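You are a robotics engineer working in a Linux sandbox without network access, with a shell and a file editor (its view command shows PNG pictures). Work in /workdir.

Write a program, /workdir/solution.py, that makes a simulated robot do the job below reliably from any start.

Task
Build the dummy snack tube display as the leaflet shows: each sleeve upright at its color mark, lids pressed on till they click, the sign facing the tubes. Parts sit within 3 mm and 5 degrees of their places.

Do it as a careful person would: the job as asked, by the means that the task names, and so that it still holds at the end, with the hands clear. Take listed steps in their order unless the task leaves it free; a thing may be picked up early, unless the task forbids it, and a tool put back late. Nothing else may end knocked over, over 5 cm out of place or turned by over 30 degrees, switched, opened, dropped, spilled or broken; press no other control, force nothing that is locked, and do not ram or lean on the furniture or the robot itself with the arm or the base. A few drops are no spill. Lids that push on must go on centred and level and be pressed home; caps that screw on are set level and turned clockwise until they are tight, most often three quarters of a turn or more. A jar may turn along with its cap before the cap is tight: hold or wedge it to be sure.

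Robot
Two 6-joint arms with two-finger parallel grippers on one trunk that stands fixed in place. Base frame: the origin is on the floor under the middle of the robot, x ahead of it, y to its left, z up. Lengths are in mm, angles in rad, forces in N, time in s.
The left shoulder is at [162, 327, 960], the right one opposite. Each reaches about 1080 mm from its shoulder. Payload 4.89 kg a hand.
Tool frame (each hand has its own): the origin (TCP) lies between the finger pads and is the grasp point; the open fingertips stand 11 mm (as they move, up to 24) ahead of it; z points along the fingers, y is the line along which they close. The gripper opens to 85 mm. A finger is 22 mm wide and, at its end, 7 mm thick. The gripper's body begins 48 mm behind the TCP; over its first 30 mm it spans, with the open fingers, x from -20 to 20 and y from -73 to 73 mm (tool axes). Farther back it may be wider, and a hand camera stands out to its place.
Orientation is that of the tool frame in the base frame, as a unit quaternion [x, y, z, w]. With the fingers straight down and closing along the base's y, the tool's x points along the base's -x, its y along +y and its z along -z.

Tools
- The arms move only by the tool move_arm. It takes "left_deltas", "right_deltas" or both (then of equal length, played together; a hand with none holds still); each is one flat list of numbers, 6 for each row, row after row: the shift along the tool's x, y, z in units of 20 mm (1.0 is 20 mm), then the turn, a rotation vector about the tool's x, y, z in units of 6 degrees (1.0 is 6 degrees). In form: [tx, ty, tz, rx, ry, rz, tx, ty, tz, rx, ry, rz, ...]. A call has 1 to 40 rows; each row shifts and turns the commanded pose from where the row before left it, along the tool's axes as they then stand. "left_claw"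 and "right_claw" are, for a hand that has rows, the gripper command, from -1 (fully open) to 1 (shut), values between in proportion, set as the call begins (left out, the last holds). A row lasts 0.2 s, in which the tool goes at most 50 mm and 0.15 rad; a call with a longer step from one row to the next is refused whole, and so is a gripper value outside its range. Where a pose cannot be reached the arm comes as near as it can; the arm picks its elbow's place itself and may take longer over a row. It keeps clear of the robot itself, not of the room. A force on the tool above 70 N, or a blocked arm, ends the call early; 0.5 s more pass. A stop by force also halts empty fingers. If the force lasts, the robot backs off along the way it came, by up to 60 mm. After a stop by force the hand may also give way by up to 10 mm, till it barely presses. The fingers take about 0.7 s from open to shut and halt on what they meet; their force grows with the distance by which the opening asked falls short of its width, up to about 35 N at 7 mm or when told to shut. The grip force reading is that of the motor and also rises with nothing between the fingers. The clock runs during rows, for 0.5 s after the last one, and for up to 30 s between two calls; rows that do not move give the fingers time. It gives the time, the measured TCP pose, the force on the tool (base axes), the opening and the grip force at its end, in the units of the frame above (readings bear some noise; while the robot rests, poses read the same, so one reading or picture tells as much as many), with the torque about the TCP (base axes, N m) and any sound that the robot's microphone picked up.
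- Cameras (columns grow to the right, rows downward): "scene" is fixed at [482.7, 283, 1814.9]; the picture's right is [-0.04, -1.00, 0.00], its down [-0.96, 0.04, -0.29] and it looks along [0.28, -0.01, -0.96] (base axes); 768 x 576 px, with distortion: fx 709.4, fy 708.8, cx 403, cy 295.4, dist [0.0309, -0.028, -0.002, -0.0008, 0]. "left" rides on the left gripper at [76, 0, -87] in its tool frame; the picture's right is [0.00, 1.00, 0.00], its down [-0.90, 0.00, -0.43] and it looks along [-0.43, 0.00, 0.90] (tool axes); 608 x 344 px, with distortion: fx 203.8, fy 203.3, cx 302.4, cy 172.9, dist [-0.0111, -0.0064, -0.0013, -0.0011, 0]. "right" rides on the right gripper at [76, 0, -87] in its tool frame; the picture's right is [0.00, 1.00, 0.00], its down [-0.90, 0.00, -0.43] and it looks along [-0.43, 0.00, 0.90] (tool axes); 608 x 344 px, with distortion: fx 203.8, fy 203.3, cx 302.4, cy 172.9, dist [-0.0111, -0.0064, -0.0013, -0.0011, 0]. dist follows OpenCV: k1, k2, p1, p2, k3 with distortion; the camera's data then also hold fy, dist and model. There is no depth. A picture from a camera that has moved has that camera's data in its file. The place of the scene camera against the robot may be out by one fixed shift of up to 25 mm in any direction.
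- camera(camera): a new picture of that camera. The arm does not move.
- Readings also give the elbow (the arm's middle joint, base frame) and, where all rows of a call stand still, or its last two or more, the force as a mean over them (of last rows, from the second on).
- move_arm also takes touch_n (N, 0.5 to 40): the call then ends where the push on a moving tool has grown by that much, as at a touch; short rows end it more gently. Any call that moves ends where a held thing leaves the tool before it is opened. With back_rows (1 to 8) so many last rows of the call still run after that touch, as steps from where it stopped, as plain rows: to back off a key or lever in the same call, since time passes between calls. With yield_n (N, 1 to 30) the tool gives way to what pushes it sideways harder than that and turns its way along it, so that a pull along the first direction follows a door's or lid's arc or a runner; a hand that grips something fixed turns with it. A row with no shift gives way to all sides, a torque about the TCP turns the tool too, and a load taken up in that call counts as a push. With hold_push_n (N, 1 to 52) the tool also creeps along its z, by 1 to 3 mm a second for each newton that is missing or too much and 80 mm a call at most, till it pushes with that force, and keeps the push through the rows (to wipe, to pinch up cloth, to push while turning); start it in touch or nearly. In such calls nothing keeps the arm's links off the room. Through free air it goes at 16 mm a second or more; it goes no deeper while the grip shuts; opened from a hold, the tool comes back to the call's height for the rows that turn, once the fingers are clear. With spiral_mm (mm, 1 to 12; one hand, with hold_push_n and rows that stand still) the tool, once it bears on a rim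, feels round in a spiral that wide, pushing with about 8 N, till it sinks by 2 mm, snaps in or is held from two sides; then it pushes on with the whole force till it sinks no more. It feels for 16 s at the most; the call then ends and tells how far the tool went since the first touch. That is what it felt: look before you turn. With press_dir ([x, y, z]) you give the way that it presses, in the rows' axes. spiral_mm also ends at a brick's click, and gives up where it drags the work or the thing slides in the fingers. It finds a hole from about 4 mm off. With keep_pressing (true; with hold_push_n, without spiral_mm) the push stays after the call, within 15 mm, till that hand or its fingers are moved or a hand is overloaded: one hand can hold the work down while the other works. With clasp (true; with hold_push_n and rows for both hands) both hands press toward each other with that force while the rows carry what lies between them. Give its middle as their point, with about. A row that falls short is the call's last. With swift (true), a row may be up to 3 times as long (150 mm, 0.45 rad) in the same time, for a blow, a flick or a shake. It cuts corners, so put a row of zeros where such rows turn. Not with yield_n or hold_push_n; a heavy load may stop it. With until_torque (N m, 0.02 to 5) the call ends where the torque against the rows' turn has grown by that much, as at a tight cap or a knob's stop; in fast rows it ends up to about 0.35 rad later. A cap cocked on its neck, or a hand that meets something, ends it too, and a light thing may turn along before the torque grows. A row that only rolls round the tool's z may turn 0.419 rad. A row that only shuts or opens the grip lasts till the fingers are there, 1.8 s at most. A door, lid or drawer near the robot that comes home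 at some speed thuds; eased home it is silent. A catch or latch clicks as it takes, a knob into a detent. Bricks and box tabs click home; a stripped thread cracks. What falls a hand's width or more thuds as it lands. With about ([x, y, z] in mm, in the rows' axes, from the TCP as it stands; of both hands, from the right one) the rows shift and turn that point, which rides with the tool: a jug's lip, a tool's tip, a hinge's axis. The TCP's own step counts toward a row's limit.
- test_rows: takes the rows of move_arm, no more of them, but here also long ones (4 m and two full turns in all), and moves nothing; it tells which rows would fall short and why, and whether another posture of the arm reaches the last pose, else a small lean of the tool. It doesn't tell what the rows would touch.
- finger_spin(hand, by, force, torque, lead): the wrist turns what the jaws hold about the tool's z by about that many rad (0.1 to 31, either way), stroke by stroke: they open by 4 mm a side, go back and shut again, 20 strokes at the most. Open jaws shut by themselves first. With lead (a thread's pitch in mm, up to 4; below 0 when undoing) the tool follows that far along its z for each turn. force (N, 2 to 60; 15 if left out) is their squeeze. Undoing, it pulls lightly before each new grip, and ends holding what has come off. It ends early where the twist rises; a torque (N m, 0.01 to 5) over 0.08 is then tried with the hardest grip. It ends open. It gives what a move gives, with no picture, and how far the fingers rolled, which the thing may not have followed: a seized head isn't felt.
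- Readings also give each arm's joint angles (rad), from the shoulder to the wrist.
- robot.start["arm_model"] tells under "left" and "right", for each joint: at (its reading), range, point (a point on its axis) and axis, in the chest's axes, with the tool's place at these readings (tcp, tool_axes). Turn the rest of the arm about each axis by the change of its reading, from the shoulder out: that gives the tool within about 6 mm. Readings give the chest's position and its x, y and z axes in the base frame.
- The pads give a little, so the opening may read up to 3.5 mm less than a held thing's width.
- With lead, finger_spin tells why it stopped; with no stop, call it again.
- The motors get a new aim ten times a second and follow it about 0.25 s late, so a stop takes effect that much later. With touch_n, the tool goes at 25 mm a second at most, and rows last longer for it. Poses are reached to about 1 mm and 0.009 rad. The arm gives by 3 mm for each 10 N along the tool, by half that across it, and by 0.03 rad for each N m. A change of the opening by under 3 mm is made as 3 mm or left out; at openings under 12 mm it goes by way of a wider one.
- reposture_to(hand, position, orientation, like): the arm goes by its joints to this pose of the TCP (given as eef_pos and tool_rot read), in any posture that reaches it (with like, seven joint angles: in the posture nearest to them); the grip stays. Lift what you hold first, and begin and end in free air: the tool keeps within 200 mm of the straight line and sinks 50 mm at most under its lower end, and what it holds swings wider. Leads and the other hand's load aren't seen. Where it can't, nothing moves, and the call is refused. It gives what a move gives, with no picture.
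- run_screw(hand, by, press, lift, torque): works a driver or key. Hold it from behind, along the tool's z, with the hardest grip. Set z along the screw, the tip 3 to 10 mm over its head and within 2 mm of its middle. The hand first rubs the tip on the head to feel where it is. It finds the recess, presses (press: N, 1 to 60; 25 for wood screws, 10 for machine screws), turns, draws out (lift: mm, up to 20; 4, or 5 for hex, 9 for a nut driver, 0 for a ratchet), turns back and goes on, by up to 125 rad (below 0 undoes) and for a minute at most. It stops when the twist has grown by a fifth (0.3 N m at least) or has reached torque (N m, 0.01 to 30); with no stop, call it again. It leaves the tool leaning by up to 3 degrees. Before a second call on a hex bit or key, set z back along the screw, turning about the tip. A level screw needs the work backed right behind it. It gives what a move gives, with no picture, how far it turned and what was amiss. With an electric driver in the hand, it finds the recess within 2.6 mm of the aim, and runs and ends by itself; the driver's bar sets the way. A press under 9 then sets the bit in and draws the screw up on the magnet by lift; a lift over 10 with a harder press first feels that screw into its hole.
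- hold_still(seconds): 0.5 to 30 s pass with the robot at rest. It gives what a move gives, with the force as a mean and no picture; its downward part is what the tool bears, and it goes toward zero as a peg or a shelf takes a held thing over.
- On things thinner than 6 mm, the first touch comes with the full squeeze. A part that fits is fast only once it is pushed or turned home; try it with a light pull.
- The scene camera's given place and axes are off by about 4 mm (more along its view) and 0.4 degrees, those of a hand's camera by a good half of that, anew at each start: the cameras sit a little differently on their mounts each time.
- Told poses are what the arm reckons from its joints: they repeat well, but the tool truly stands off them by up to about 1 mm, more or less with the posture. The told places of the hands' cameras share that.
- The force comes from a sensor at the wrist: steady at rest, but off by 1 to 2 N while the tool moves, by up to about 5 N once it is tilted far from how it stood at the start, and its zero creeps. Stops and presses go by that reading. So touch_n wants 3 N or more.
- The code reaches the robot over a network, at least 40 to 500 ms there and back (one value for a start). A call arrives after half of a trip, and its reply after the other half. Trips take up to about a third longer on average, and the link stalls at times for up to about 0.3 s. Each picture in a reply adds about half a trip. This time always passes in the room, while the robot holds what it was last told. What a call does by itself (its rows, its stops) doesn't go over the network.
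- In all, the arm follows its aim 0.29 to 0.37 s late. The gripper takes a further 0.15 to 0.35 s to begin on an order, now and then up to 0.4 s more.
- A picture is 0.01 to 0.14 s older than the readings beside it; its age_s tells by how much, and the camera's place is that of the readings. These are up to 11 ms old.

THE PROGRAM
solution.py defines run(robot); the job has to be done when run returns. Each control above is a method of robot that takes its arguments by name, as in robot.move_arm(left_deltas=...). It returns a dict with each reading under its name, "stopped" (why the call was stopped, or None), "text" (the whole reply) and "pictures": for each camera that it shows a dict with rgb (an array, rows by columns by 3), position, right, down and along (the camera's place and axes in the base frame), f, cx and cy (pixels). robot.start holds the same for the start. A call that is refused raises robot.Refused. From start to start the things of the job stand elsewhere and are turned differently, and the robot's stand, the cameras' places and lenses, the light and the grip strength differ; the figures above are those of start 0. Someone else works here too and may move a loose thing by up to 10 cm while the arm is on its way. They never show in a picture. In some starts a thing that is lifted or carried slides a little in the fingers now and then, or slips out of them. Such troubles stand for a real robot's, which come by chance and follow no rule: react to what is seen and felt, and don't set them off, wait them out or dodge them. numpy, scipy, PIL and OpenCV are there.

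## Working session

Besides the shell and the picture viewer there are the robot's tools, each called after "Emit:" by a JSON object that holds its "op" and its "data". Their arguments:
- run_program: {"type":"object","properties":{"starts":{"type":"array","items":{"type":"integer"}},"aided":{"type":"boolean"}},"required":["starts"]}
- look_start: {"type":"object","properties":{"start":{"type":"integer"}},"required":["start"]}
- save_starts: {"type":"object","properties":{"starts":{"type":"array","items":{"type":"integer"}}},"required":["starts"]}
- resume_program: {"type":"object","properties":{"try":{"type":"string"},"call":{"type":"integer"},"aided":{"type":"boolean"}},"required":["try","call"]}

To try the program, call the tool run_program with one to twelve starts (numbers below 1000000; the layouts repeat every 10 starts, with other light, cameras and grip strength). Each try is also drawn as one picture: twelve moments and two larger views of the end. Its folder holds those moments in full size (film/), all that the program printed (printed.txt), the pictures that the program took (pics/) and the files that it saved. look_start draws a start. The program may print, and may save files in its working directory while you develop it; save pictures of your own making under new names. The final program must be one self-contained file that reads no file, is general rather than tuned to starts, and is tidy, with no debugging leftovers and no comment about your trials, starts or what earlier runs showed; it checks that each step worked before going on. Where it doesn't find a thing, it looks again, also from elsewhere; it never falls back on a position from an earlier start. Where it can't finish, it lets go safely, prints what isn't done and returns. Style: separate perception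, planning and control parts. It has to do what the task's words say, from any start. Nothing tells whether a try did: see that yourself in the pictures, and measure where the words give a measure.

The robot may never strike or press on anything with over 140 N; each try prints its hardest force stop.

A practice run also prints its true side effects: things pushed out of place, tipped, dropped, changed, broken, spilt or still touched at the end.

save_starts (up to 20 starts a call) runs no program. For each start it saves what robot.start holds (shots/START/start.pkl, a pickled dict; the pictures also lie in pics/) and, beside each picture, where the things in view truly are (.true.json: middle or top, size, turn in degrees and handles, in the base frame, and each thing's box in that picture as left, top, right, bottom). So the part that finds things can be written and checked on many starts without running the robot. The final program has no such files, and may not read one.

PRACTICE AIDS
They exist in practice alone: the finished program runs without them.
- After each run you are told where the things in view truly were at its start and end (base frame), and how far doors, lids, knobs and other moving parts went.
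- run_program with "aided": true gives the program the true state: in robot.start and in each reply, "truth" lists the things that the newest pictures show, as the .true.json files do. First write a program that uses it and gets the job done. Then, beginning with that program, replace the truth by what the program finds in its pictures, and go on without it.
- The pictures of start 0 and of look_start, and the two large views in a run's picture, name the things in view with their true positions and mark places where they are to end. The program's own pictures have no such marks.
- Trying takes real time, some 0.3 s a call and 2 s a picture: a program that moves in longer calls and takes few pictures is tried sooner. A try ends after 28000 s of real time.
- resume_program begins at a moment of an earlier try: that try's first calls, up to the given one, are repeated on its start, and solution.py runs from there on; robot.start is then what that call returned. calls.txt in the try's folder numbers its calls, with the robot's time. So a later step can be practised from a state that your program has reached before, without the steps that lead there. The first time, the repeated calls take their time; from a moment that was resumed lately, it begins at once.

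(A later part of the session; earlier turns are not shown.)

```bash
cd /workdir && cat dev/p3_ctl.py dev/p4_job.py
```

```text
# ======================================================================================
# Control
# ======================================================================================

class Trouble(Exception):
    """A step did not go as planned."""


class Lost(Trouble):
    """The held part has left the fingers."""


class Hand:
    """Moves one hand and keeps its readings.

    Rows count from the commanded pose, which the robot doesn't tell; the aim keeps track of it.
    The camera's told place is steadier than the told tool pose, so each picture trims the latter.
    """

    def __init__(self, rig, name):
        self.rig, self.name = rig, name
        self.arm = Arm(name, rig.robot.start)
        self.trim, self.falls_short = ORIGIN, False
        self.aim = self.frame
        mount = self.frame.inverse() @ camera_frame(rig.robot.start["pictures"][name])
        usual = np.linalg.norm(mount.p - HAND_CAMERA.p) < 3 and angle_between(mount, HAND_CAMERA) < 0.01
        self.mount = HAND_CAMERA if usual else mount

    def _reading(self, key):
        return self.rig.readings[f"{self.name}_{key}"]

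    def _told_frame(self):
        return Frame(np.array(self._reading("eef_pos"), float), Rotation.from_quat(self._reading("tool_rot")).as_matrix())

    @property
    def frame(self):
        """The tool's measured frame."""
        told = self._told_frame()
        return Frame(self.trim.p + told.p, self.trim.R @ told.R)

    @property
    def yaw(self):
        return tool_pose(self.aim)[3]

    @property
    def force(self):
        return np.array(self._reading("contact_force"), float)

    @property
    def opening(self):
        return float(self._reading("width"))

    def picture(self):
        picture = self.rig.picture(self.name)
        seen, told = camera_frame(picture) @ self.mount.inverse(), self._told_frame()
        self.trim = Frame(seen.p - told.p, seen.R @ told.R.T)
        if not self.falls_short:
            twist = Rotation.from_matrix(seen.R @ self.aim.R.T).as_rotvec()
            play = np.linalg.norm(twist) < 0.02     # the joints' play evens out over several pictures
            self.aim = Frame(seen.p, turn((0.15 if play else 1.0) * twist) @ self.aim.R)
        return picture

    def _call(self, rows, **options):
        options[f"{self.name}_deltas"] = [float(value) for value in np.ravel(rows)]
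        self.rig.move(**options)
        self.falls_short = "out of reach" in self.rig.readings["text"]
        return self.rig.readings["stopped"]

    def follow(self, frames, rest=0, opening=None, **options):
        """Runs through tool frames, one a row, then rests for some rows.

        Tells whether the touch that was asked for ended it. Any other stop is trouble.
        """
        rows = []
        for frame in frames:
            step = self.aim.inverse() @ frame
            rows.append(np.r_[step.p / 20, Rotation.from_matrix(step.R).as_rotvec() / math.radians(6)])
            self.aim = frame
        rows += [np.zeros(6)] * rest
        if opening is not None:
            options[f"{self.name}_claw"] = float(np.clip(1 - opening / 42.5, -1, 1))
        for first in range(0, len(rows), 40):
            stopped = self._call(rows[first:first + 40], **options)
            if stopped:
                self.aim = Frame(self.frame.p, (self.aim if angle_between(self.aim, self.frame) < 0.02 else self.frame).R)
                if "as much as was asked" in stopped:
                    return True
                raise (Lost if "left the tool" in stopped else Trouble)(stopped)
        return False

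    def line(self, goal, step=20.0, **options):
        """Goes straight to a tool frame."""
        start = self.aim
        spin = Rotation.from_matrix(start.R.T @ goal.R).as_rotvec()
        count = max(1, math.ceil(max(np.linalg.norm(goal.p - start.p) / step, np.linalg.norm(spin) / (step / 200))))
        shares = np.arange(1, count + 1) / count
        return self.follow([Frame(start.p + s * (goal.p - start.p), start.R @ turn(s * spin)) for s in shares], **options)

    def shift(self, by, **options):
        return self.line(self.aim.shifted(by), **options)

    def grip(self, opening):
        """Sets the fingers' opening and waits for them."""
        self.follow([], rest=3, opening=opening)
        return self.opening

    def press_down(self, force):
        """Presses straight down and eases off again, giving way sideways so that nothing is dragged."""
        for push in (force, 1.5):
            self.follow([], rest=6, hold_push_n=push, yield_n=1.5, press_dir=[float(value) for value in -self.aim.R[2]])
        self.aim = self.frame


class Rig:
    """The robot: its newest readings, what it has heard and its two hands."""

    def __init__(self, robot):
        self.robot, self.readings = robot, robot.start
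        self.hands = [Hand(self, name) for name in ("left", "right")]
        self.snaps = 0

    def move(self, **options):
        self.readings = self.robot.move_arm(**options)
        self.snaps += any("heard" in line and ("snap" in line or "click" in line)
                          for line in self.readings["text"].splitlines())

    def picture(self, camera):
        return self.robot.camera(camera=camera)["pictures"][camera]


# ======================================================================================
# The job
# ======================================================================================

CALIBRATION_VIEWS = ((0.0, 0.0, 260), (0.0, 0.25, 215), (0.8, 0.0, 195), (1.6, 0.0, 240), (2.5, 0.0, 205),
                     (0.0, -0.4, 215), (-1.6, -0.4, 215), (-1.6, 0.0, 240))     # yaw, lean, distance
HOPS = [np.zeros(3)] * 2 + [radius * heading(angle) for radius, count in ((1.4, 6), (2.8, 8))
                            for angle in np.arange(count) * 2 * np.pi / count]


SIGN_HOPS = (0.0, 0.5, -0.5, 1.0, -1.0, 1.6, -1.6, 2.2, -2.2, 2.8, -2.8)     # across the slot
SIGN_BITE = 7.0     # how deep the sign's first corner goes before the rest follows


class Changed(Trouble):
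    """Things are not as they were when the step was planned; nothing has been touched."""


class Job:
    """Takes the leaflet's steps one by one, checking each."""

    def __init__(self, robot):
        self.rig, self.world = Rig(robot), World()
        self.hand, self.helper = self.rig.hands
        self.clicked = set()
        self.snaps_before = 0       # as the newest part came over its seat
        self.sign_home = False

    # ---- looking

    def look(self, hand):
        view = View(hand.picture(), self.world.cameras[hand.name])
        view.mask_robot(hand.frame.carry(hand_balls(hand.opening)))
        return view

    def look_from_above(self):
        view = View(self.rig.picture("scene"), self.world.cameras["scene"])
        for hand in self.rig.hands:
            view.mask_robot(np.vstack([hand.arm.balls(hand.frame), hand.frame.carry(hand_balls(hand.opening))]))
        return view

    def look_at(self, hand, target, distance, cost=None, margin=25.0):
        """A view of a place from a cheap viewpoint, by default with the hand turned as it is. None if there is none."""
        for tool in self.planner(hand).viewpoints(target, distance, cost or posed_like(hand.yaw), margin):
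            if self.travel(hand, tool, margin=margin - 5):
                return self.look(hand)
        return None

    def get_bearings(self):
        """Finds the things, and the true places of the cameras against the stand."""
        world = self.world
        for bearing in (0.6, 1.1, 0.1):
            for hand in self.rig.hands:
                self.park(hand, bearing)
            scene = self.look_from_above()
            world.survey(scene)
            if world.stand and world.sign:
                break
        if world.stand is None:
            raise Trouble("the stand is not in sight")
        self.hand, self.helper = sorted(self.rig.hands,
                                        key=lambda hand: np.linalg.norm(hand.arm.mount - world.stand.frame.p))
        self.park(self.helper)
        hand, as_seen = self.hand, world.stand.frame.p
        outward = math.atan2(*(as_seen - hand.arm.mount)[1::-1])
        views = (self.look_at(hand, as_seen, 330, posed_like(outward + yaw), FAR) for yaw in (0.0, 0.8, -0.8))
        if not any(view and world.measure_stand(view) for view in views):
            raise Trouble("the hand's camera doesn't find the stand")
        world.align_scene(scene, as_seen)
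        as_seen = world.stand.frame.p
        views = [self.look_at(hand, as_seen + STAND_HEIGHT * UP, distance, posed_like(outward + hand.arm.mirror[1] * yaw, lean))
                 for yaw, lean, distance in CALIBRATION_VIEWS]
        views = [view for view in views if view]
        if len(views) < 4 or not world.calibrate_hand(hand.name, views) or not world.read_marks(views):
            raise Trouble("the views of the stand don't agree")
        world.align_scene(scene, as_seen)
        for view in views:
            world.review(view)
            world.survey(view)

    def search(self):
        """Looks for what is unaccounted for: from above, then with the hands from more and more places."""
        world = self.world
        for hand in self.rig.hands:
            self.park(hand)
        scene = self.look_from_above()
        world.review(scene)
        world.survey(scene)
        for target, yaw in search_targets(world, self.hand.arm):
            if world.is_complete():
                break
            view = self.look_at(self.hand, target, 300, posed_like(yaw))
            if view:
                world.review(view)
                world.survey(view)

    # ---- moving

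    def planner(self, hand, without=()):
        return Planner(hand.arm, self.world.things(without), self.world.table_z)

    def travel(self, hand, goal, opening=None, margin=20.0):
        """Takes an empty hand to a tool frame, over all loose parts. Tells whether there is a way."""
        planner = self.planner(hand)
        balls = np.vstack([hand_balls(width) for width in {hand.opening, hand.opening if opening is None else opening}])
        floor = SAFE_HEIGHT if self.world.sign else SIGN_HEIGHT + 40
        way = planner.way(hand.aim, goal, balls, margin, floor)
        if way:
            hand.follow(planner.frames_along(way, 38.0), rest=2, opening=opening)
        return bool(way)

    def go(self, hand, goal, opening=None):
        if not self.travel(hand, goal, opening) and not self.travel(hand, goal, opening, margin=9.0):
            raise Trouble("there is no free way")

    def park(self, hand, bearing=0.6):
        goal = hand.arm.parked(bearing)
        if np.linalg.norm(goal.p - hand.frame.p) > 20:
            self.go(hand, goal, 85.0)

    def back_off(self, hand, distance=60.0):
        hand.line(backed(hand.aim, distance), step=15.0, rest=2)

    # ---- handling a round part

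    def take(self, hand, move):
        """Grips a part, lifts it and carries it over its goal. Returns its frame in the tool's."""
        world, part, shape = self.world, move.part, SHAPES[move.part.kind]
        planned, color = part.frame.p, part.color
        self.go(hand, move.look, move.opening)
        if part not in world.review(self.look(hand)):
            if part in world.loose:
                world.lose(part)
            raise Changed(f"the {part.kind} is not where it was")
        pick = move.pick.shifted(part.frame.p - planned)
        spare, gap = self.planner(hand, [part]).rate([[pick, backed(pick, 20), backed(pick, 45)]], hand_balls(move.opening))
        if part.color != color or spare[0] < 0 or gap[0] < 2:
            raise Changed(f"the {part.kind} needs another grasp")
        if hand.line(pick, touch_n=8, rest=1):
            raise Trouble(f"the fingers met something on their way to the {part.kind}")
        if world.measure(self.look(hand), part) is False:
            self.back_off(hand)
            world.lose(part)
            raise Changed(f"the {part.kind} is no longer there")
        pick = move.pick.shifted(part.frame.p - planned)
        if np.linalg.norm(pick.p - hand.frame.p) > 1.2:
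            hand.shift(pick.p - hand.frame.p, touch_n=8)
        if not -7 < hand.grip(shape.grip_width - shape.squeeze) - shape.grip_width < 3:
            raise Trouble(f"the grip on the {part.kind} failed")
        view = self.look(hand)
        part.frame = part.frame.shifted(-hand.frame.to_local(part.frame.p)[1] * hand.frame.R[:, 1])
        world.measure(view, part, least_share=0.25)
        grip = hand.frame.inverse() @ part.frame
        world.held = part
        self.carry(hand, grip, lift_pose(hand.arm, hand.aim, LIFT), move.hover)
        return grip

    def carry(self, hand, grip, lift, hover):
        planner = self.planner(hand)
        way = carrying_way(planner, self.world.held.kind, grip, lift, hover)
        if way is None:
            raise Trouble(f"there is no way for the {self.world.held.kind}")
        hand.line(lift, step=7.0)
        hand.follow(planner.frames_along(way, 22.0), rest=2)

    def line_up(self, hand, grip, index, offset):
        """Brings the held part upright and just over its seat. Returns its frame in the tool's, as seen there."""
        world, part = self.world, self.world.held
        shape = SHAPES[part.kind]
        for _ in range(5):
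            view = self.look(hand)
            grip = world.measure_held(view, hand.frame, grip)
            if grip is None:
                raise Trouble(f"the {part.kind} is not seen in the fingers")
            part.frame = hand.frame @ grip
            if not world.measure_stand(view, [part]):
                raise Trouble("the stand is not where it was")
            error = world.seat(index, part.kind) + offset + (shape.entry - shape.seat + 3.5) * UP - part.frame.p
            if np.linalg.norm(error[:2]) > 12:
                raise Trouble("the stand has been moved")
            if part.frame.tilt > 0.025:
                level = np.cross(part.frame.R[:, 2], UP)
                hand.line(hand.aim.turned(level, part.frame.p).shifted(error + 5 * UP), step=8.0, rest=2)
            elif np.linalg.norm(error[:2]) > 0.6 or abs(error[2]) > 2.5:
                hand.shift(error, step=6.0, rest=2)
            else:
                break
        hand.aim = hand.aim.shifted(np.r_[error[:2], 0]) if np.linalg.norm(error[:2]) <= 0.6 else hand.aim
        return grip

    def insert(self, hand, grip, index):
        """Lowers the held part onto its seat, lifting and aiming anew where it lands on a rim."""
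        world, part = self.world, self.world.held
        shape = SHAPES[part.kind]

        def height():
            return (hand.frame @ grip).p[2] - world.seat(index, part.kind)[2]

        for number, offset in enumerate(HOPS):
            grip = self.line_up(hand, grip, index, offset)
            hand.shift(-(height() + 4) * UP, step=3.0 if shape.entry - shape.seat < 30 else 4.5, touch_n=5)
            engaged = height() < shape.entry - shape.seat - 1.5
            if height() > 2.5 and (part.kind == "lid" and number or part.kind == "sleeve" and engaged):
                hand.shift(-(height() + 6) * UP, step=3.0, touch_n=13)
            if height() < 2.5:
                part.frame = Frame(np.r_[(hand.frame @ grip).p[:2], world.seat(index, part.kind)[2]])
                return
            hand.line(Frame(hand.frame.p + (shape.entry - shape.seat + 4 - height()) * UP, hand.aim.R), step=6.0, rest=2)
        raise Trouble(f"the {part.kind} doesn't go home")

    def release(self, hand):
        part, self.world.held = self.world.held, None
        hand.grip(SHAPES[part.kind].grip_width + 12)
        self.back_off(hand)

    # ---- the leaflet's steps

    def add_part(self, kind):
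        """Adds one part of a kind to a pocket that lacks it."""
        world, hand, shape = self.world, self.hand, SHAPES[kind]
        if not any(part.kind == kind for part in world.loose):
            self.search()
        for part in world.loose:
            if part.kind == kind == "sleeve" and part.color is None:
                view = self.look_at(hand, part.centre, 210)
                if view:
                    world.measure(view, part)
        for part, index in pairings(world, kind):
            move = plan_part(hand.arm, world, part, world.seat(index, kind), shape.entry - shape.seat, world.stacks[index])
            if move:
                break
        else:
            raise Trouble(f"no {kind} can be taken")
        grip = self.take(hand, move)
        self.snaps_before = self.rig.snaps
        self.insert(hand, grip, index)
        self.release(hand)
        view = self.look(hand)
        world.measure_stand(view, [part])
        there = world.measure_placed(view, part)
        if not there or np.linalg.norm(part.frame.p - world.pocket(index) - shape.seat * UP) > 4.0:
            world.lose(part)
            raise Trouble(f"the {kind} doesn't sit right")
        world.loose.remove(part)
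        world.stacks[index].append(part)

    def press_lid(self, index):
        world, hand = self.world, self.hand
        tool = plan_press(hand.arm, world, world.stacks[index][-1].frame.p + SHAPES["lid"].height * UP)
        if tool is None:
            raise Trouble("the lid can't be reached")
        self.go(hand, tool.shifted(30 * UP), 0.0)
        self.look(hand)
        hand.line(tool.shifted(6 * UP), step=12.0)
        if not hand.line(tool.shifted(-6 * UP), step=3.0, touch_n=4) or abs(hand.frame.p[2] - tool.p[2]) > 4:
            raise Trouble("the lid is not felt where it belongs")
        for force in (30, 40, 50):
            hand.press_down(force)
            if self.rig.snaps > self.snaps_before:
                self.clicked.add(index)
                break
        hand.shift(35 * UP, step=12.0, rest=2)
        self.look(hand)
        if index not in self.clicked:
            raise Trouble("the lid doesn't click")

    def inspect_sign(self, hand):
        """Measures the standing sign from both ends of its front, or as near to that as the arm gets."""
        sign, views = self.world.sign, []
        for aside, across in ((-0.3, 0.6), (0.3, 0.6), (0.0, -0.6)):
            direction = sign.frame.R @ [aside, across, -0.8]
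            views += filter(None, [self.look_at(hand, sign.centre, 290, looking_along(direction, hand.yaw), 35.0)])
            if len(views) >= 2 and self.world.measure_sign(views):
                return views
        raise Trouble("the sign is not where it was")

    def take_sign(self, hand):
        """Grips the sign by its top edge and carries it over the slot. Returns its frame in the tool's."""
        world, sign = self.world, self.world.sign
        views = self.inspect_sign(hand)
        move = plan_sign(hand.arm, world)
        if move is None:
            raise Trouble("the sign can't be taken")
        grasp = sign.frame.inverse() @ move.pick
        self.go(hand, move.look, move.opening)
        view = self.look(hand)
        if not world.measure_sign(views + [view]):
            raise Changed("the sign is not where it was")
        if hand.line(sign.frame @ grasp, touch_n=6, rest=1):
            raise Trouble("the fingers met something on their way to the sign")
        self.look(hand)
        hand.shift((sign.frame @ grasp).p - hand.frame.p, rest=1)
        if not 1.0 < hand.grip(0.0) < 5.0:
            raise Trouble("the grip on the sign failed")
        self.look(hand)
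        grip = between_pads(hand.frame.inverse() @ sign.frame)
        world.held = sign
        self.carry(hand, grip, lift_pose(hand.arm, hand.aim, SIGN_LIFT), move.hover)
        return grip

    def insert_sign(self, hand, grip):
        """Sets the corner under the hand into the slot, then lets the rest of the edge follow."""
        world, sign = self.world, self.world.sign
        end = np.sign(grip.inverse().p[0])

        def corner():
            return (hand.frame @ grip).to_world(sign_corner(end))

        for across in SIGN_HOPS:
            for _ in range(4):
                view = self.look(hand)
                sign.frame = hand.frame @ grip
                if not world.measure_stand(view, [sign]):
                    raise Trouble("the stand is not where it was")
                slot = world.slot()
                error = sign_entry(slot, end, 3.0).to_world(sign_corner(end)) + across * slot.R[:, 1] - corner()
                if np.linalg.norm(error) > 25:
                    raise Trouble("the stand has been moved")
                if abs(error @ slot.R[:, 1]) < 0.25 and np.linalg.norm(error) < 1.5:
                    break
                hand.shift(error, step=5.0, rest=2)
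            hand.shift(-(3.0 + SIGN_BITE) * UP, step=1.0, touch_n=3)
            depth = SLOT_DEPTH - slot.to_local(corner())[2]
            if depth > SIGN_BITE - 2.5:
                break
            hand.shift((depth + 3.0) * UP, step=4.0, rest=2)
        else:
            raise Trouble("the sign doesn't find the slot")
        self.look(hand)
        level = slot.shifted((SLOT_DEPTH - SIGN_BITE) * UP)
        error = level.to_world(sign_corner(end)) - corner()
        hand.shift(error - (error @ slot.R[:, 1]) * slot.R[:, 1], step=2.0, touch_n=3)
        hand.line(hand.aim.turned(-end * SIGN_TILT * slot.R[:, 1], corner()), step=2.0, touch_n=3)
        self.look(hand)
        hand.shift(-(SLOT_DEPTH - SIGN_BITE + 3) * UP, step=2.0, touch_n=4)
        self.look(hand)
        sign.frame = hand.frame @ grip

    def add_sign(self):
        world, hand = self.world, self.hand
        self.insert_sign(hand, self.take_sign(hand))
        world.held = None
        hand.grip(6.0)
        hand.grip(24.0)
        self.look(hand)
        self.back_off(hand, 50.0)
        self.look(hand)
        world.sign.error = 3.0
        self.inspect_sign(hand)
        self.sign_home = True

    def next_step(self):
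        """The name and the action of the first step that is not done, or None."""
        world = self.world
        if world.marks is None:
            return "finding the things", self.get_bearings
        for index, stack in enumerate(world.stacks):
            if len(stack) == len(SHAPES) and index not in self.clicked:
                return f"pressing the lid at the {world.marks[index]} mark", lambda: self.press_lid(index)
        for level, kind in enumerate(SHAPES):
            count = sum(len(stack) > level for stack in world.stacks)
            if count < len(world.stacks):
                return f"{kind} {count + 1}", lambda: self.add_part(kind)
        return None if self.sign_home else ("the sign", self.add_sign)

    def recover(self, trouble):
        world = self.world
        for hand in self.rig.hands:
            if np.linalg.norm(hand.arm.parked().p - hand.frame.p) > 20 and not isinstance(trouble, Changed):
                if world.held:
                    world.lose(world.held)
                hand.grip(min(hand.opening + 14, 85))
                self.back_off(hand)
                self.look(hand)
                self.search()

    def run(self):
        failures = collections.Counter()
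        while step := self.next_step():
            name, action = step
            try:
                action()
            except Trouble as trouble:
                failures[name] += 1
                print(f"{name}: {trouble}")
                if failures[name] > 3:
                    break
                self.recover(trouble)
        for hand in self.rig.hands:
            self.park(hand)


def run(robot):
    Job(robot).run()
```

```bash
cd /workdir && cat dev/dbg.py dev/lib.py dev/t_plan.py dev/build.sh dev/show.sh dev/resume.py dev/sub.py dev/logs.py; ls runs 2>/dev/null | tail -5; ls
```

```text
# ---------------------------------------------------------------- dev only
import pickle, time, builtins, sys, traceback
np.set_printoptions(precision=1, suppress=True, linewidth=220)
_trace = open('trace.txt', 'w')
def print(*a, **k):
    builtins.print('!!', *a, file=_trace, flush=True); builtins.print(*a)
def dbg(*a):
    builtins.print(*a, file=_trace, flush=True)
class D:
    log = []; job = None; truth = []; t0 = time.process_time()
def _caller():
    names = [f.name for f in traceback.extract_stack()[:-2] if hasattr(Job, f.name) and f.name not in ('run', 'look', 'look_from_above', 'go', 'travel')]
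    return '/'.join(names[-2:])
_call0 = Hand._call
def _call(h, rows, **options):
    out = _call0(h, rows, **options); r = h.rig.readings
    o = ' '.join(f"{k.split('_')[0] if 'claw' not in k else 'open'}={round((1 - v) * 42.5) if 'claw' in k else v}" for k, v in options.items() if k != 'press_dir')
    extra = [l for l in r['text'].split('\n') if not l.startswith(('left_', 'right_', 'chest', 'time_s', 'left joints', 'right joints', 'stopped'))]
    e = Rotation.from_matrix(h.frame.R @ h.aim.R.T).as_rotvec() * 1000
    dbg(f" . {r['time_s']} {_caller()} {h.name[0]} n{len(rows)} {o} p{h.frame.p} e{h.frame.p - h.aim.p} r{e.round(0).astype(int)} F{h.force} {('T%s' % (np.array(h._reading('torque'))*100).astype(int)) if 'sign' in _caller() else ''} w{h.opening}", 'TOUCH' if 'as much as' in (out or '') else (out or '')[:150], extra or '')
    return out
Hand._call = _call
def _picture(rig, camera):
    reply = rig.robot.camera(camera=camera); p = dict(reply['pictures'][camera]); D.truth = reply.get('truth') or []
    p['rgb'] = cv2.imencode('.jpg' if D.jpg else '.png', np.asarray(p['rgb']), [cv2.IMWRITE_JPEG_QUALITY, 97] if D.jpg else [cv2.IMWRITE_PNG_COMPRESSION, 1])[1]
    D.log.append(dict(tag=_caller(), cam=camera, pic=p, truth=D.truth, world=pickle.dumps(_plain(D.job.world)), readings={k: v for k, v in rig.readings.items() if k not in ('pictures', 'text', 'truth', 'arm_model')}))
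    dbg(f" # {len(D.log) - 1} {camera} {_caller()} cpu {time.process_time() - D.t0:.0f}")
    for t in D.truth:
        key = t['name']; c = np.array(t['centre'], float)
        if key == 'display sign' and 'sign' in _caller() and D.job.world.stand: dbg('   true sign', c, 'in slot', D.job.world.slot().to_local(c), 'yaw', t['yaw'], 'tilt', t['tilt'], t['foot_top_z'])
        if t.get('tilt', 0) > 8 and key != 'leaflet': dbg('   TILTED', key, c, t['tilt'])
    return reply['pictures'][camera]
D.jpg = False
Rig.picture = _picture
def _plain(o):
    if isinstance(o, (list, tuple)): return [_plain(v) for v in o]
    if isinstance(o, dict): return {k: _plain(v) for k, v in o.items()}
    if isinstance(o, (World, Thing, Frame, Calibration, Arm)): return dict({k: _plain(v) for k, v in vars(o).items()}, _type=type(o).__name__, _id=id(o))
    return o
NAMES = {'weight': 'weight', 'core': 'core', 'sleeve': 'sleeve', 'lid': 'lid', 'sign': 'display sign', 'stand': 'stand', 'rest': 'rest'}
def terr(kind, centre):
    c = [t for t in D.truth if t['name'].endswith(NAMES.get(kind, '?'))]
    if not c: return ''
    t = min(c, key=lambda t: np.linalg.norm(np.array(t['centre']) - centre))
    return f"err{centre - np.array(t['centre'])} tilt {t.get('tilt')}"
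def _wrap(cls, name, show):
    f = getattr(cls, name)
    def g(*a, **k):
        t = time.process_time(); out = f(*a, **k); s = show(out, *a, **k)
        if s: dbg(f"   {name} {s}" + (f" ({time.process_time() - t:.0f}s)" if time.process_time() - t > 2 else ''))
        return out
    setattr(cls, name, g)
def _things(w): return ' '.join(f"{t.kind[:2]}{(t.color or '')[:1]}({t.centre[0]:.0f},{t.centre[1]:.0f}{'' if t.upright else ',t%.0f' % np.degrees(t.frame.tilt)})" for t in w.things())
_wrap(World, 'survey', lambda o, w, *a, **k: ('' if w.is_complete() else 'LACKING ') + (_things(w) if D.__dict__.get('last') != (n := len(w.things())) else '') + (setattr(D, 'last', len(w.things())) or ''))
_wrap(World, 'measure', lambda o, w, v, p, **k: (f"{p.kind} {p.centre} {o} e{p.error:.1f} {terr(p.kind, p.centre)}" if o is False or sys._getframe(2).f_code.co_name == 'take' else ''))
_wrap(World, 'measure_stand', lambda o, w, *a: f"{o} {w.stand.frame.p} {np.degrees(w.stand.frame.yaw):.2f} {terr('stand', w.stand.centre)}")
_wrap(World, 'calibrate_hand', lambda o, w, n, v: f"{o} n{len(v)} z{w.table_z:.1f} {w.cameras[n].correction.p}")
_wrap(World, 'read_marks', lambda o, *a: str(o))
_wrap(World, 'measure_held', lambda o, w, v, tool, g: 'NONE' if o is None else (('same' if o is g else f"SLID {o.p - g.p} {np.degrees(angle_between(o, g)):.1f}") + ' ' + terr(w.held.kind, Thing(w.held.kind, tool @ o).centre)))
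_wrap(World, 'measure_placed', lambda o, w, v, p: f"{o} {w.stand.frame.to_local(p.frame.p)} {terr(p.kind, p.centre)}")
_wrap(World, 'measure_sign', lambda o, w, v: f"{o} {w.sign.centre} yaw {np.degrees(w.sign.frame.yaw):.1f} tilt {np.degrees(w.sign.frame.tilt):.1f} {terr('sign', w.sign.centre)}")
_take0 = Job.take
def _take(job, hand, move):
    dbg(f"== {move.part.kind} {move.part.color or ''} {move.part.centre} yaw/lean {np.degrees(tool_pose(move.pick)[3:5])} to {np.degrees(tool_pose(move.hover)[3]):.0f} cost {move.cost:.0f}")
    return _take0(job, hand, move)
Job.take = _take
def _restore(o, memo):
    if isinstance(o, list): return [_restore(v, memo) for v in o]
    if isinstance(o, dict) and '_type' in o:
        if o['_id'] in memo: return memo[o['_id']]
        x = memo[o['_id']] = object.__new__(globals()[o['_type']])
        for k, v in o.items():
            if k[0] != '_': object.__setattr__(x, k, _restore(v, memo))
        return x
    if isinstance(o, dict): return {k: _restore(v, memo) for k, v in o.items()}
    return o
D.calls = 0; D.steps = []
class Counting:
    def __init__(s, robot): s._r = robot; s.start = robot.start; s.Refused = robot.Refused
    def __getattr__(s, n):
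        f = getattr(s._r, n)
        def g(**k):
            D.calls += 1
            return f(**k)
        return g
_next0 = Job.next_step
def _next(job):
    out = _next0(job)
    state = dict(world=job.world, job={k: v for k, v in vars(job).items() if k not in ('rig', 'world', 'hand', 'helper')}, main=job.hand.name,
                 hands=[{k: v for k, v in vars(h).items() if k != 'rig'} for h in job.rig.hands], readings={k: v for k, v in job.rig.readings.items() if k not in ('pictures', 'truth')})
    D.steps.append((D.calls, out and out[0], pickle.dumps(_plain(state)))); dbg(f"--- step {len(D.steps) - 1} call {D.calls}: {out and out[0]}")
    return out
Job.next_step = _next
RESUME = None
def _job(robot):
    if not RESUME: return Job(robot)
    D.calls = RESUME[0]; s = _restore(pickle.loads(RESUME[2]), {})
    job, rig = object.__new__(Job), object.__new__(Rig); rig.robot, rig.readings, rig.hands = robot, s['readings'], []
    for v in s['hands']:
        h = object.__new__(Hand); vars(h).update(v, rig=rig); rig.hands.append(h)
    _R = Rig; globals()['Rig'] = lambda r: rig; Job.__init__(job, robot); globals()['Rig'] = _R
    for k, v in vars(World()).items(): vars(s['world']).setdefault(k, v)
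    vars(job).update(s['job'], world=s['world']); job.hand, job.helper = sorted(rig.hands, key=lambda h: h.name != s['main'])
    return job
def run(robot):
    D.job = _job(Counting(robot))
    try:
        D.job.run()
    except Exception:
        print(traceback.format_exc())
    finally:
        pickle.dump(D.log, open('log.pkl', 'wb')); pickle.dump(D.steps, open('steps.pkl', 'wb'))
        builtins.print(f"t={D.job.rig.readings['time_s']:.0f} cpu={time.process_time() - D.t0:.0f} pics={len(D.log)}")
import sys,pickle,json,glob
sys.path.insert(0,'/workdir/dev')
from logs import load
from mont import mont
for _f in ('p0_head','p1_see','p1_world','p2_plan'):
    exec(compile(open(f'/workdir/dev/{_f}.py').read(),_f,'exec'),globals())
np.set_printoptions(precision=2,suppress=True,linewidth=200)
def small(v): return Frame(np.array(v[:3],float),turn(v[3:6]))
def tcp(r,name): return Frame(np.array(r[name+'_eef_pos'],float),Rotation.from_quat(r[name+'_tool_rot']).as_matrix())
def mkview(e,corr=Frame(np.zeros(3))):
    v=View(e['pic'],corr if isinstance(corr,Calibration) else Calibration(0.,corr))
    if e['cam']!='scene':
        b=hand_balls(e['readings'][e['cam']+'_width']); b[:,:3]=tcp(e['readings'],e['cam']).to_world(b[:,:3]); v.mask_robot(b)
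    return v
def truth_things(T):
    out=[]
    for t in T:
        n=t['name']; c=t['centre']; y=math.radians(t['yaw']); z=t['foot_top_z'][0]
        if n=='display stand': out.append(Thing('stand',standing(c[0],c[1],740,y)))
        elif n=='display sign': out.append(Thing('sign',standing(c[0],c[1],z,y)))
        elif n=='sign rest': out.append(Thing('rest',standing(c[0],c[1],z,y-np.pi/2)))
        elif n in('tube lid','wooden core','ballast weight') or 'sleeve' in n:
            k=n.split()[-1]; th=Thing(k,standing(c[0],c[1],z),1.0,np.array([50.*(n.split()[0]==q) for q in COLORS])); th.tilt=t['tilt']; out.append(th)
    return out
def draw(s,pose,glow=0,k=3,im=None):
    if im is None: im=cv2.resize(np.clip(s.view.rgb[:,:,::-1],0,255).astype(np.uint8),None,fx=k,fy=k,interpolation=cv2.INTER_CUBIC)
    e=s.errors(pose,glow)
    for p,t,er in zip(s.view.lens(pose.to_world(s.points)),s.trust,e):
        c=(0,255,0) if abs(er)<.8 and t>.3 else (0,0,255)
        cv2.circle(im,tuple(np.rint((p+.5)*k-.5).astype(int)),1,c,-1)
    return im
MOUNT=Frame(np.array([75.68,0,-87.]),Rotation.from_euler('xyz',[-.4453,0,np.pi/2]).as_matrix())
def ktcp(e): return camera_frame(e['pic'])@MOUNT.inverse()
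def restore(e):
    memo={}
    def go(o):
        if isinstance(o,list): return [go(v) for v in o]
        if isinstance(o,dict) and '_type' in o:
            if o['_id'] in memo: return memo[o['_id']]
            c=globals()[o['_type']]; x=object.__new__(c); memo[o['_id']]=x
            for k,v in o.items():
                if k[0]!='_': object.__setattr__(x,k,go(v))
            return x
        if isinstance(o,dict): return {k:go(v) for k,v in o.items()}
        return o
    w=go(pickle.loads(e['world']))
    for k,v in vars(World()).items():
        if not hasattr(w,k): setattr(w,k,v)
    return w
def wview(e,w=None):
    w=w or restore(e); v=View(e['pic'],w.cameras[e['cam']])
    if e['cam']!='scene': v.mask_robot(ktcp(e).carry(hand_balls(e['readings'][e['cam']+'_width'])))
    else:
        st=pickle.load(open('/workdir/shots/0/start.pkl','rb'))
        for n in('left','right'):
            f=tcp(e['readings'],n); v.mask_robot(np.vstack([Arm(n,st).balls(f),f.carry(hand_balls(e['readings'][n+'_width']))]))
    return w,v
def base(v,k=2,mask=True):
    im=np.clip(v.rgb[:,:,::-1],0,255).astype(np.uint8).copy()
    if mask: im[np.isfinite(v.robot_depth),0]=200
    return cv2.resize(im,None,fx=k,fy=k,interpolation=cv2.INTER_CUBIC)
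def show(v,thing,depth=None,k=2,im=None,reach=1.5):
    s=Sighting(v,thing.kind,v.robot_depth if depth is None else depth); pose=v.frame.inverse()@thing.frame; s.search(pose,reach)
    return draw(s,pose,0,k,base(v,k) if im is None else im)
exec(open('/workdir/dev/lib.py').read())
import time
def true_world(s):
    st=pickle.load(open(f'/workdir/shots/{s}/start.pkl','rb')); w=World(); T={}
    for q in (s,s+10):
        for t in truth_things(json.load(open(f'/workdir/shots/{q}/pics/000_scene.true.json'))['things']): T[(t.kind,*np.round(t.frame.p[:2]/25))]=t if not any(u.kind==t.kind and np.linalg.norm(u.frame.p-t.frame.p)<20 for u in T.values() if u) else T.get((t.kind,*np.round(t.frame.p[:2]/25)))
    for t in T.values():
        if t is None: continue
        if t.kind=='stand': w.stand=t
        elif t.kind=='sign': w.sign=t; w.rest=Thing('rest',t.frame.shifted(-5*UP))
        elif t.kind in SHAPES: w.loose.append(t)
    try: lf=pickle.load(open(f'/workdir/tmp/leaf{s}.pkl','rb'))
    except Exception:
        v=View(st['pictures']['scene'],Calibration(5.)); f=w._find_one(v,'leaflet',w.ground(12.,within=600.),LEAFLET_LEAN).frame; lf=(f.p,f.R); pickle.dump(lf,open(f'/workdir/tmp/leaf{s}.pkl','wb'))
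    w.leaflet=Thing('leaflet',Frame(*lf)); w.trodden=[t.frame.p for t in w.things()]
    arms=sorted([Arm(n,st) for n in('left','right')],key=lambda a:np.linalg.norm(a.mount-w.stand.frame.p))
    return w,arms
if __name__=='__main__':
  for s in map(int,sys.argv[1:]):
    w,arms=true_world(s); line=f'{s} {arms[0].name}: '; t0=time.time(); worst=0
    for kind in SHAPES:
        line+=f' | {kind[0]} '
        for part in sorted([p for p in w.loose if p.kind==kind],key=lambda p:np.linalg.norm(p.frame.p-w.stand.frame.p)):
            free=[i for i in range(3) if len(w.stacks[i])==list(SHAPES).index(kind)]
            i=COLORS.index(part.color) if kind=='sleeve' else min(free,key=lambda i:np.linalg.norm(w.pocket(i)-part.frame.p))
            sh=SHAPES[kind]; t1=time.time(); m=plan_part(arms[0],w,part,w.seat(i,kind),sh.entry-sh.seat,w.stacks[i]); worst=max(worst,time.time()-t1)
            line+=f'{np.degrees(tool_pose(m.pick)[4]):.0f}/{m.cost:.0f} ' if m else f'NONE({np.linalg.norm((part.frame.p-arms[0].mount)[:2]):.0f}) '
            part.frame=Frame(w.seat(i,kind)); w.loose.remove(part); w.stacks[i].append(part)
    m=plan_sign(arms[0],w)
    print(line,'| sign',m and (np.degrees(tool_pose(m.pick)[4]).round(),w.sign.frame.to_local(m.pick.p)[0].round(),round(m.cost)),f'{time.time()-t0:.0f}s worst {worst:.1f}')
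cd /workdir/dev
cat p0_head.py p1_see.py p1_world.py p2_plan.py p3_ctl.py p4_job.py > ../solution.py
for f in "$@"; do cat $f >> ../solution.py; done
python3 -c "import ast;ast.parse(open('/workdir/solution.py').read())" && (python3 -m pyflakes ../solution.py 2>/dev/null | head)
sed -e 's/  */ /g' -e 's/\[ /[/g' -e 's/[a-z_]*\/\([a-z_]*\)/\1/' -e 's/ cpu [0-9]*//' $(ls -d /workdir/runs/$1* | head -1)/trace.txt | cut -c1-${2:-170}
import sys,pickle,glob,os
d=sorted(glob.glob(f'/workdir/runs/{sys.argv[1]}*'))[0]; S=pickle.load(open(d+'/steps.pkl','rb'))
s=S[int(sys.argv[2])] if sys.argv[2].lstrip('-').isdigit() else [s for s in S if s[1] and sys.argv[2] in s[1]][0]
os.system('sh /workdir/dev/build.sh dbg.py '+' '.join(sys.argv[3:]))
open('/workdir/solution.py','a').write(f'\nRESUME = {s!r}\n'); print('try',os.path.basename(d),'call',s[0],s[1])
def sub(f,a,b,n=1):
    f='/workdir/dev/'+f; s=open(f).read(); assert s.count(a)>=1,(f,a); open(f,'w').write(s.replace(a,b) if n==0 else s.replace(a,b,n))
def between(f,a,b,new):
    f='/workdir/dev/'+f; s=open(f).read(); i=s.index(a); j=s.index(b,i) if b else len(s); open(f,'w').write(s[:i]+new+s[j:])
import pickle,cv2,numpy as np,sys,glob
sys.path.insert(0,'/workdir/dev')
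from mont import mont
def load(run):
    L=pickle.load(open(sorted(glob.glob(f'/workdir/runs/{run}*'))[0]+'/log.pkl','rb'))
    for e in L: e['pic']['rgb']=cv2.imdecode(e['pic']['rgb'],1)
    return L
if __name__=='__main__':
    L=load(sys.argv[1]); ims=[]
    for t in sys.argv[4:]:
        for i,e in enumerate(L):
            if e['tag']==t or str(i)==t:
                im=e['pic']['rgb'][:,:,::-1].copy()
                if im.shape[0]>400: im=cv2.resize(im,(459,344),interpolation=cv2.INTER_AREA)
                cv2.putText(im,f"{i} {e['tag']}",(4,14),0,.5,(0,255,255),1); ims.append(im)
    mont(ims,int(sys.argv[2]),'/workdir/tmp/m.png',float(sys.argv[3]))
017_start25
017_start26
017_start27
017_start28
017_start29
dev
pics
runs
shots
solution.py
start0
tmp
```

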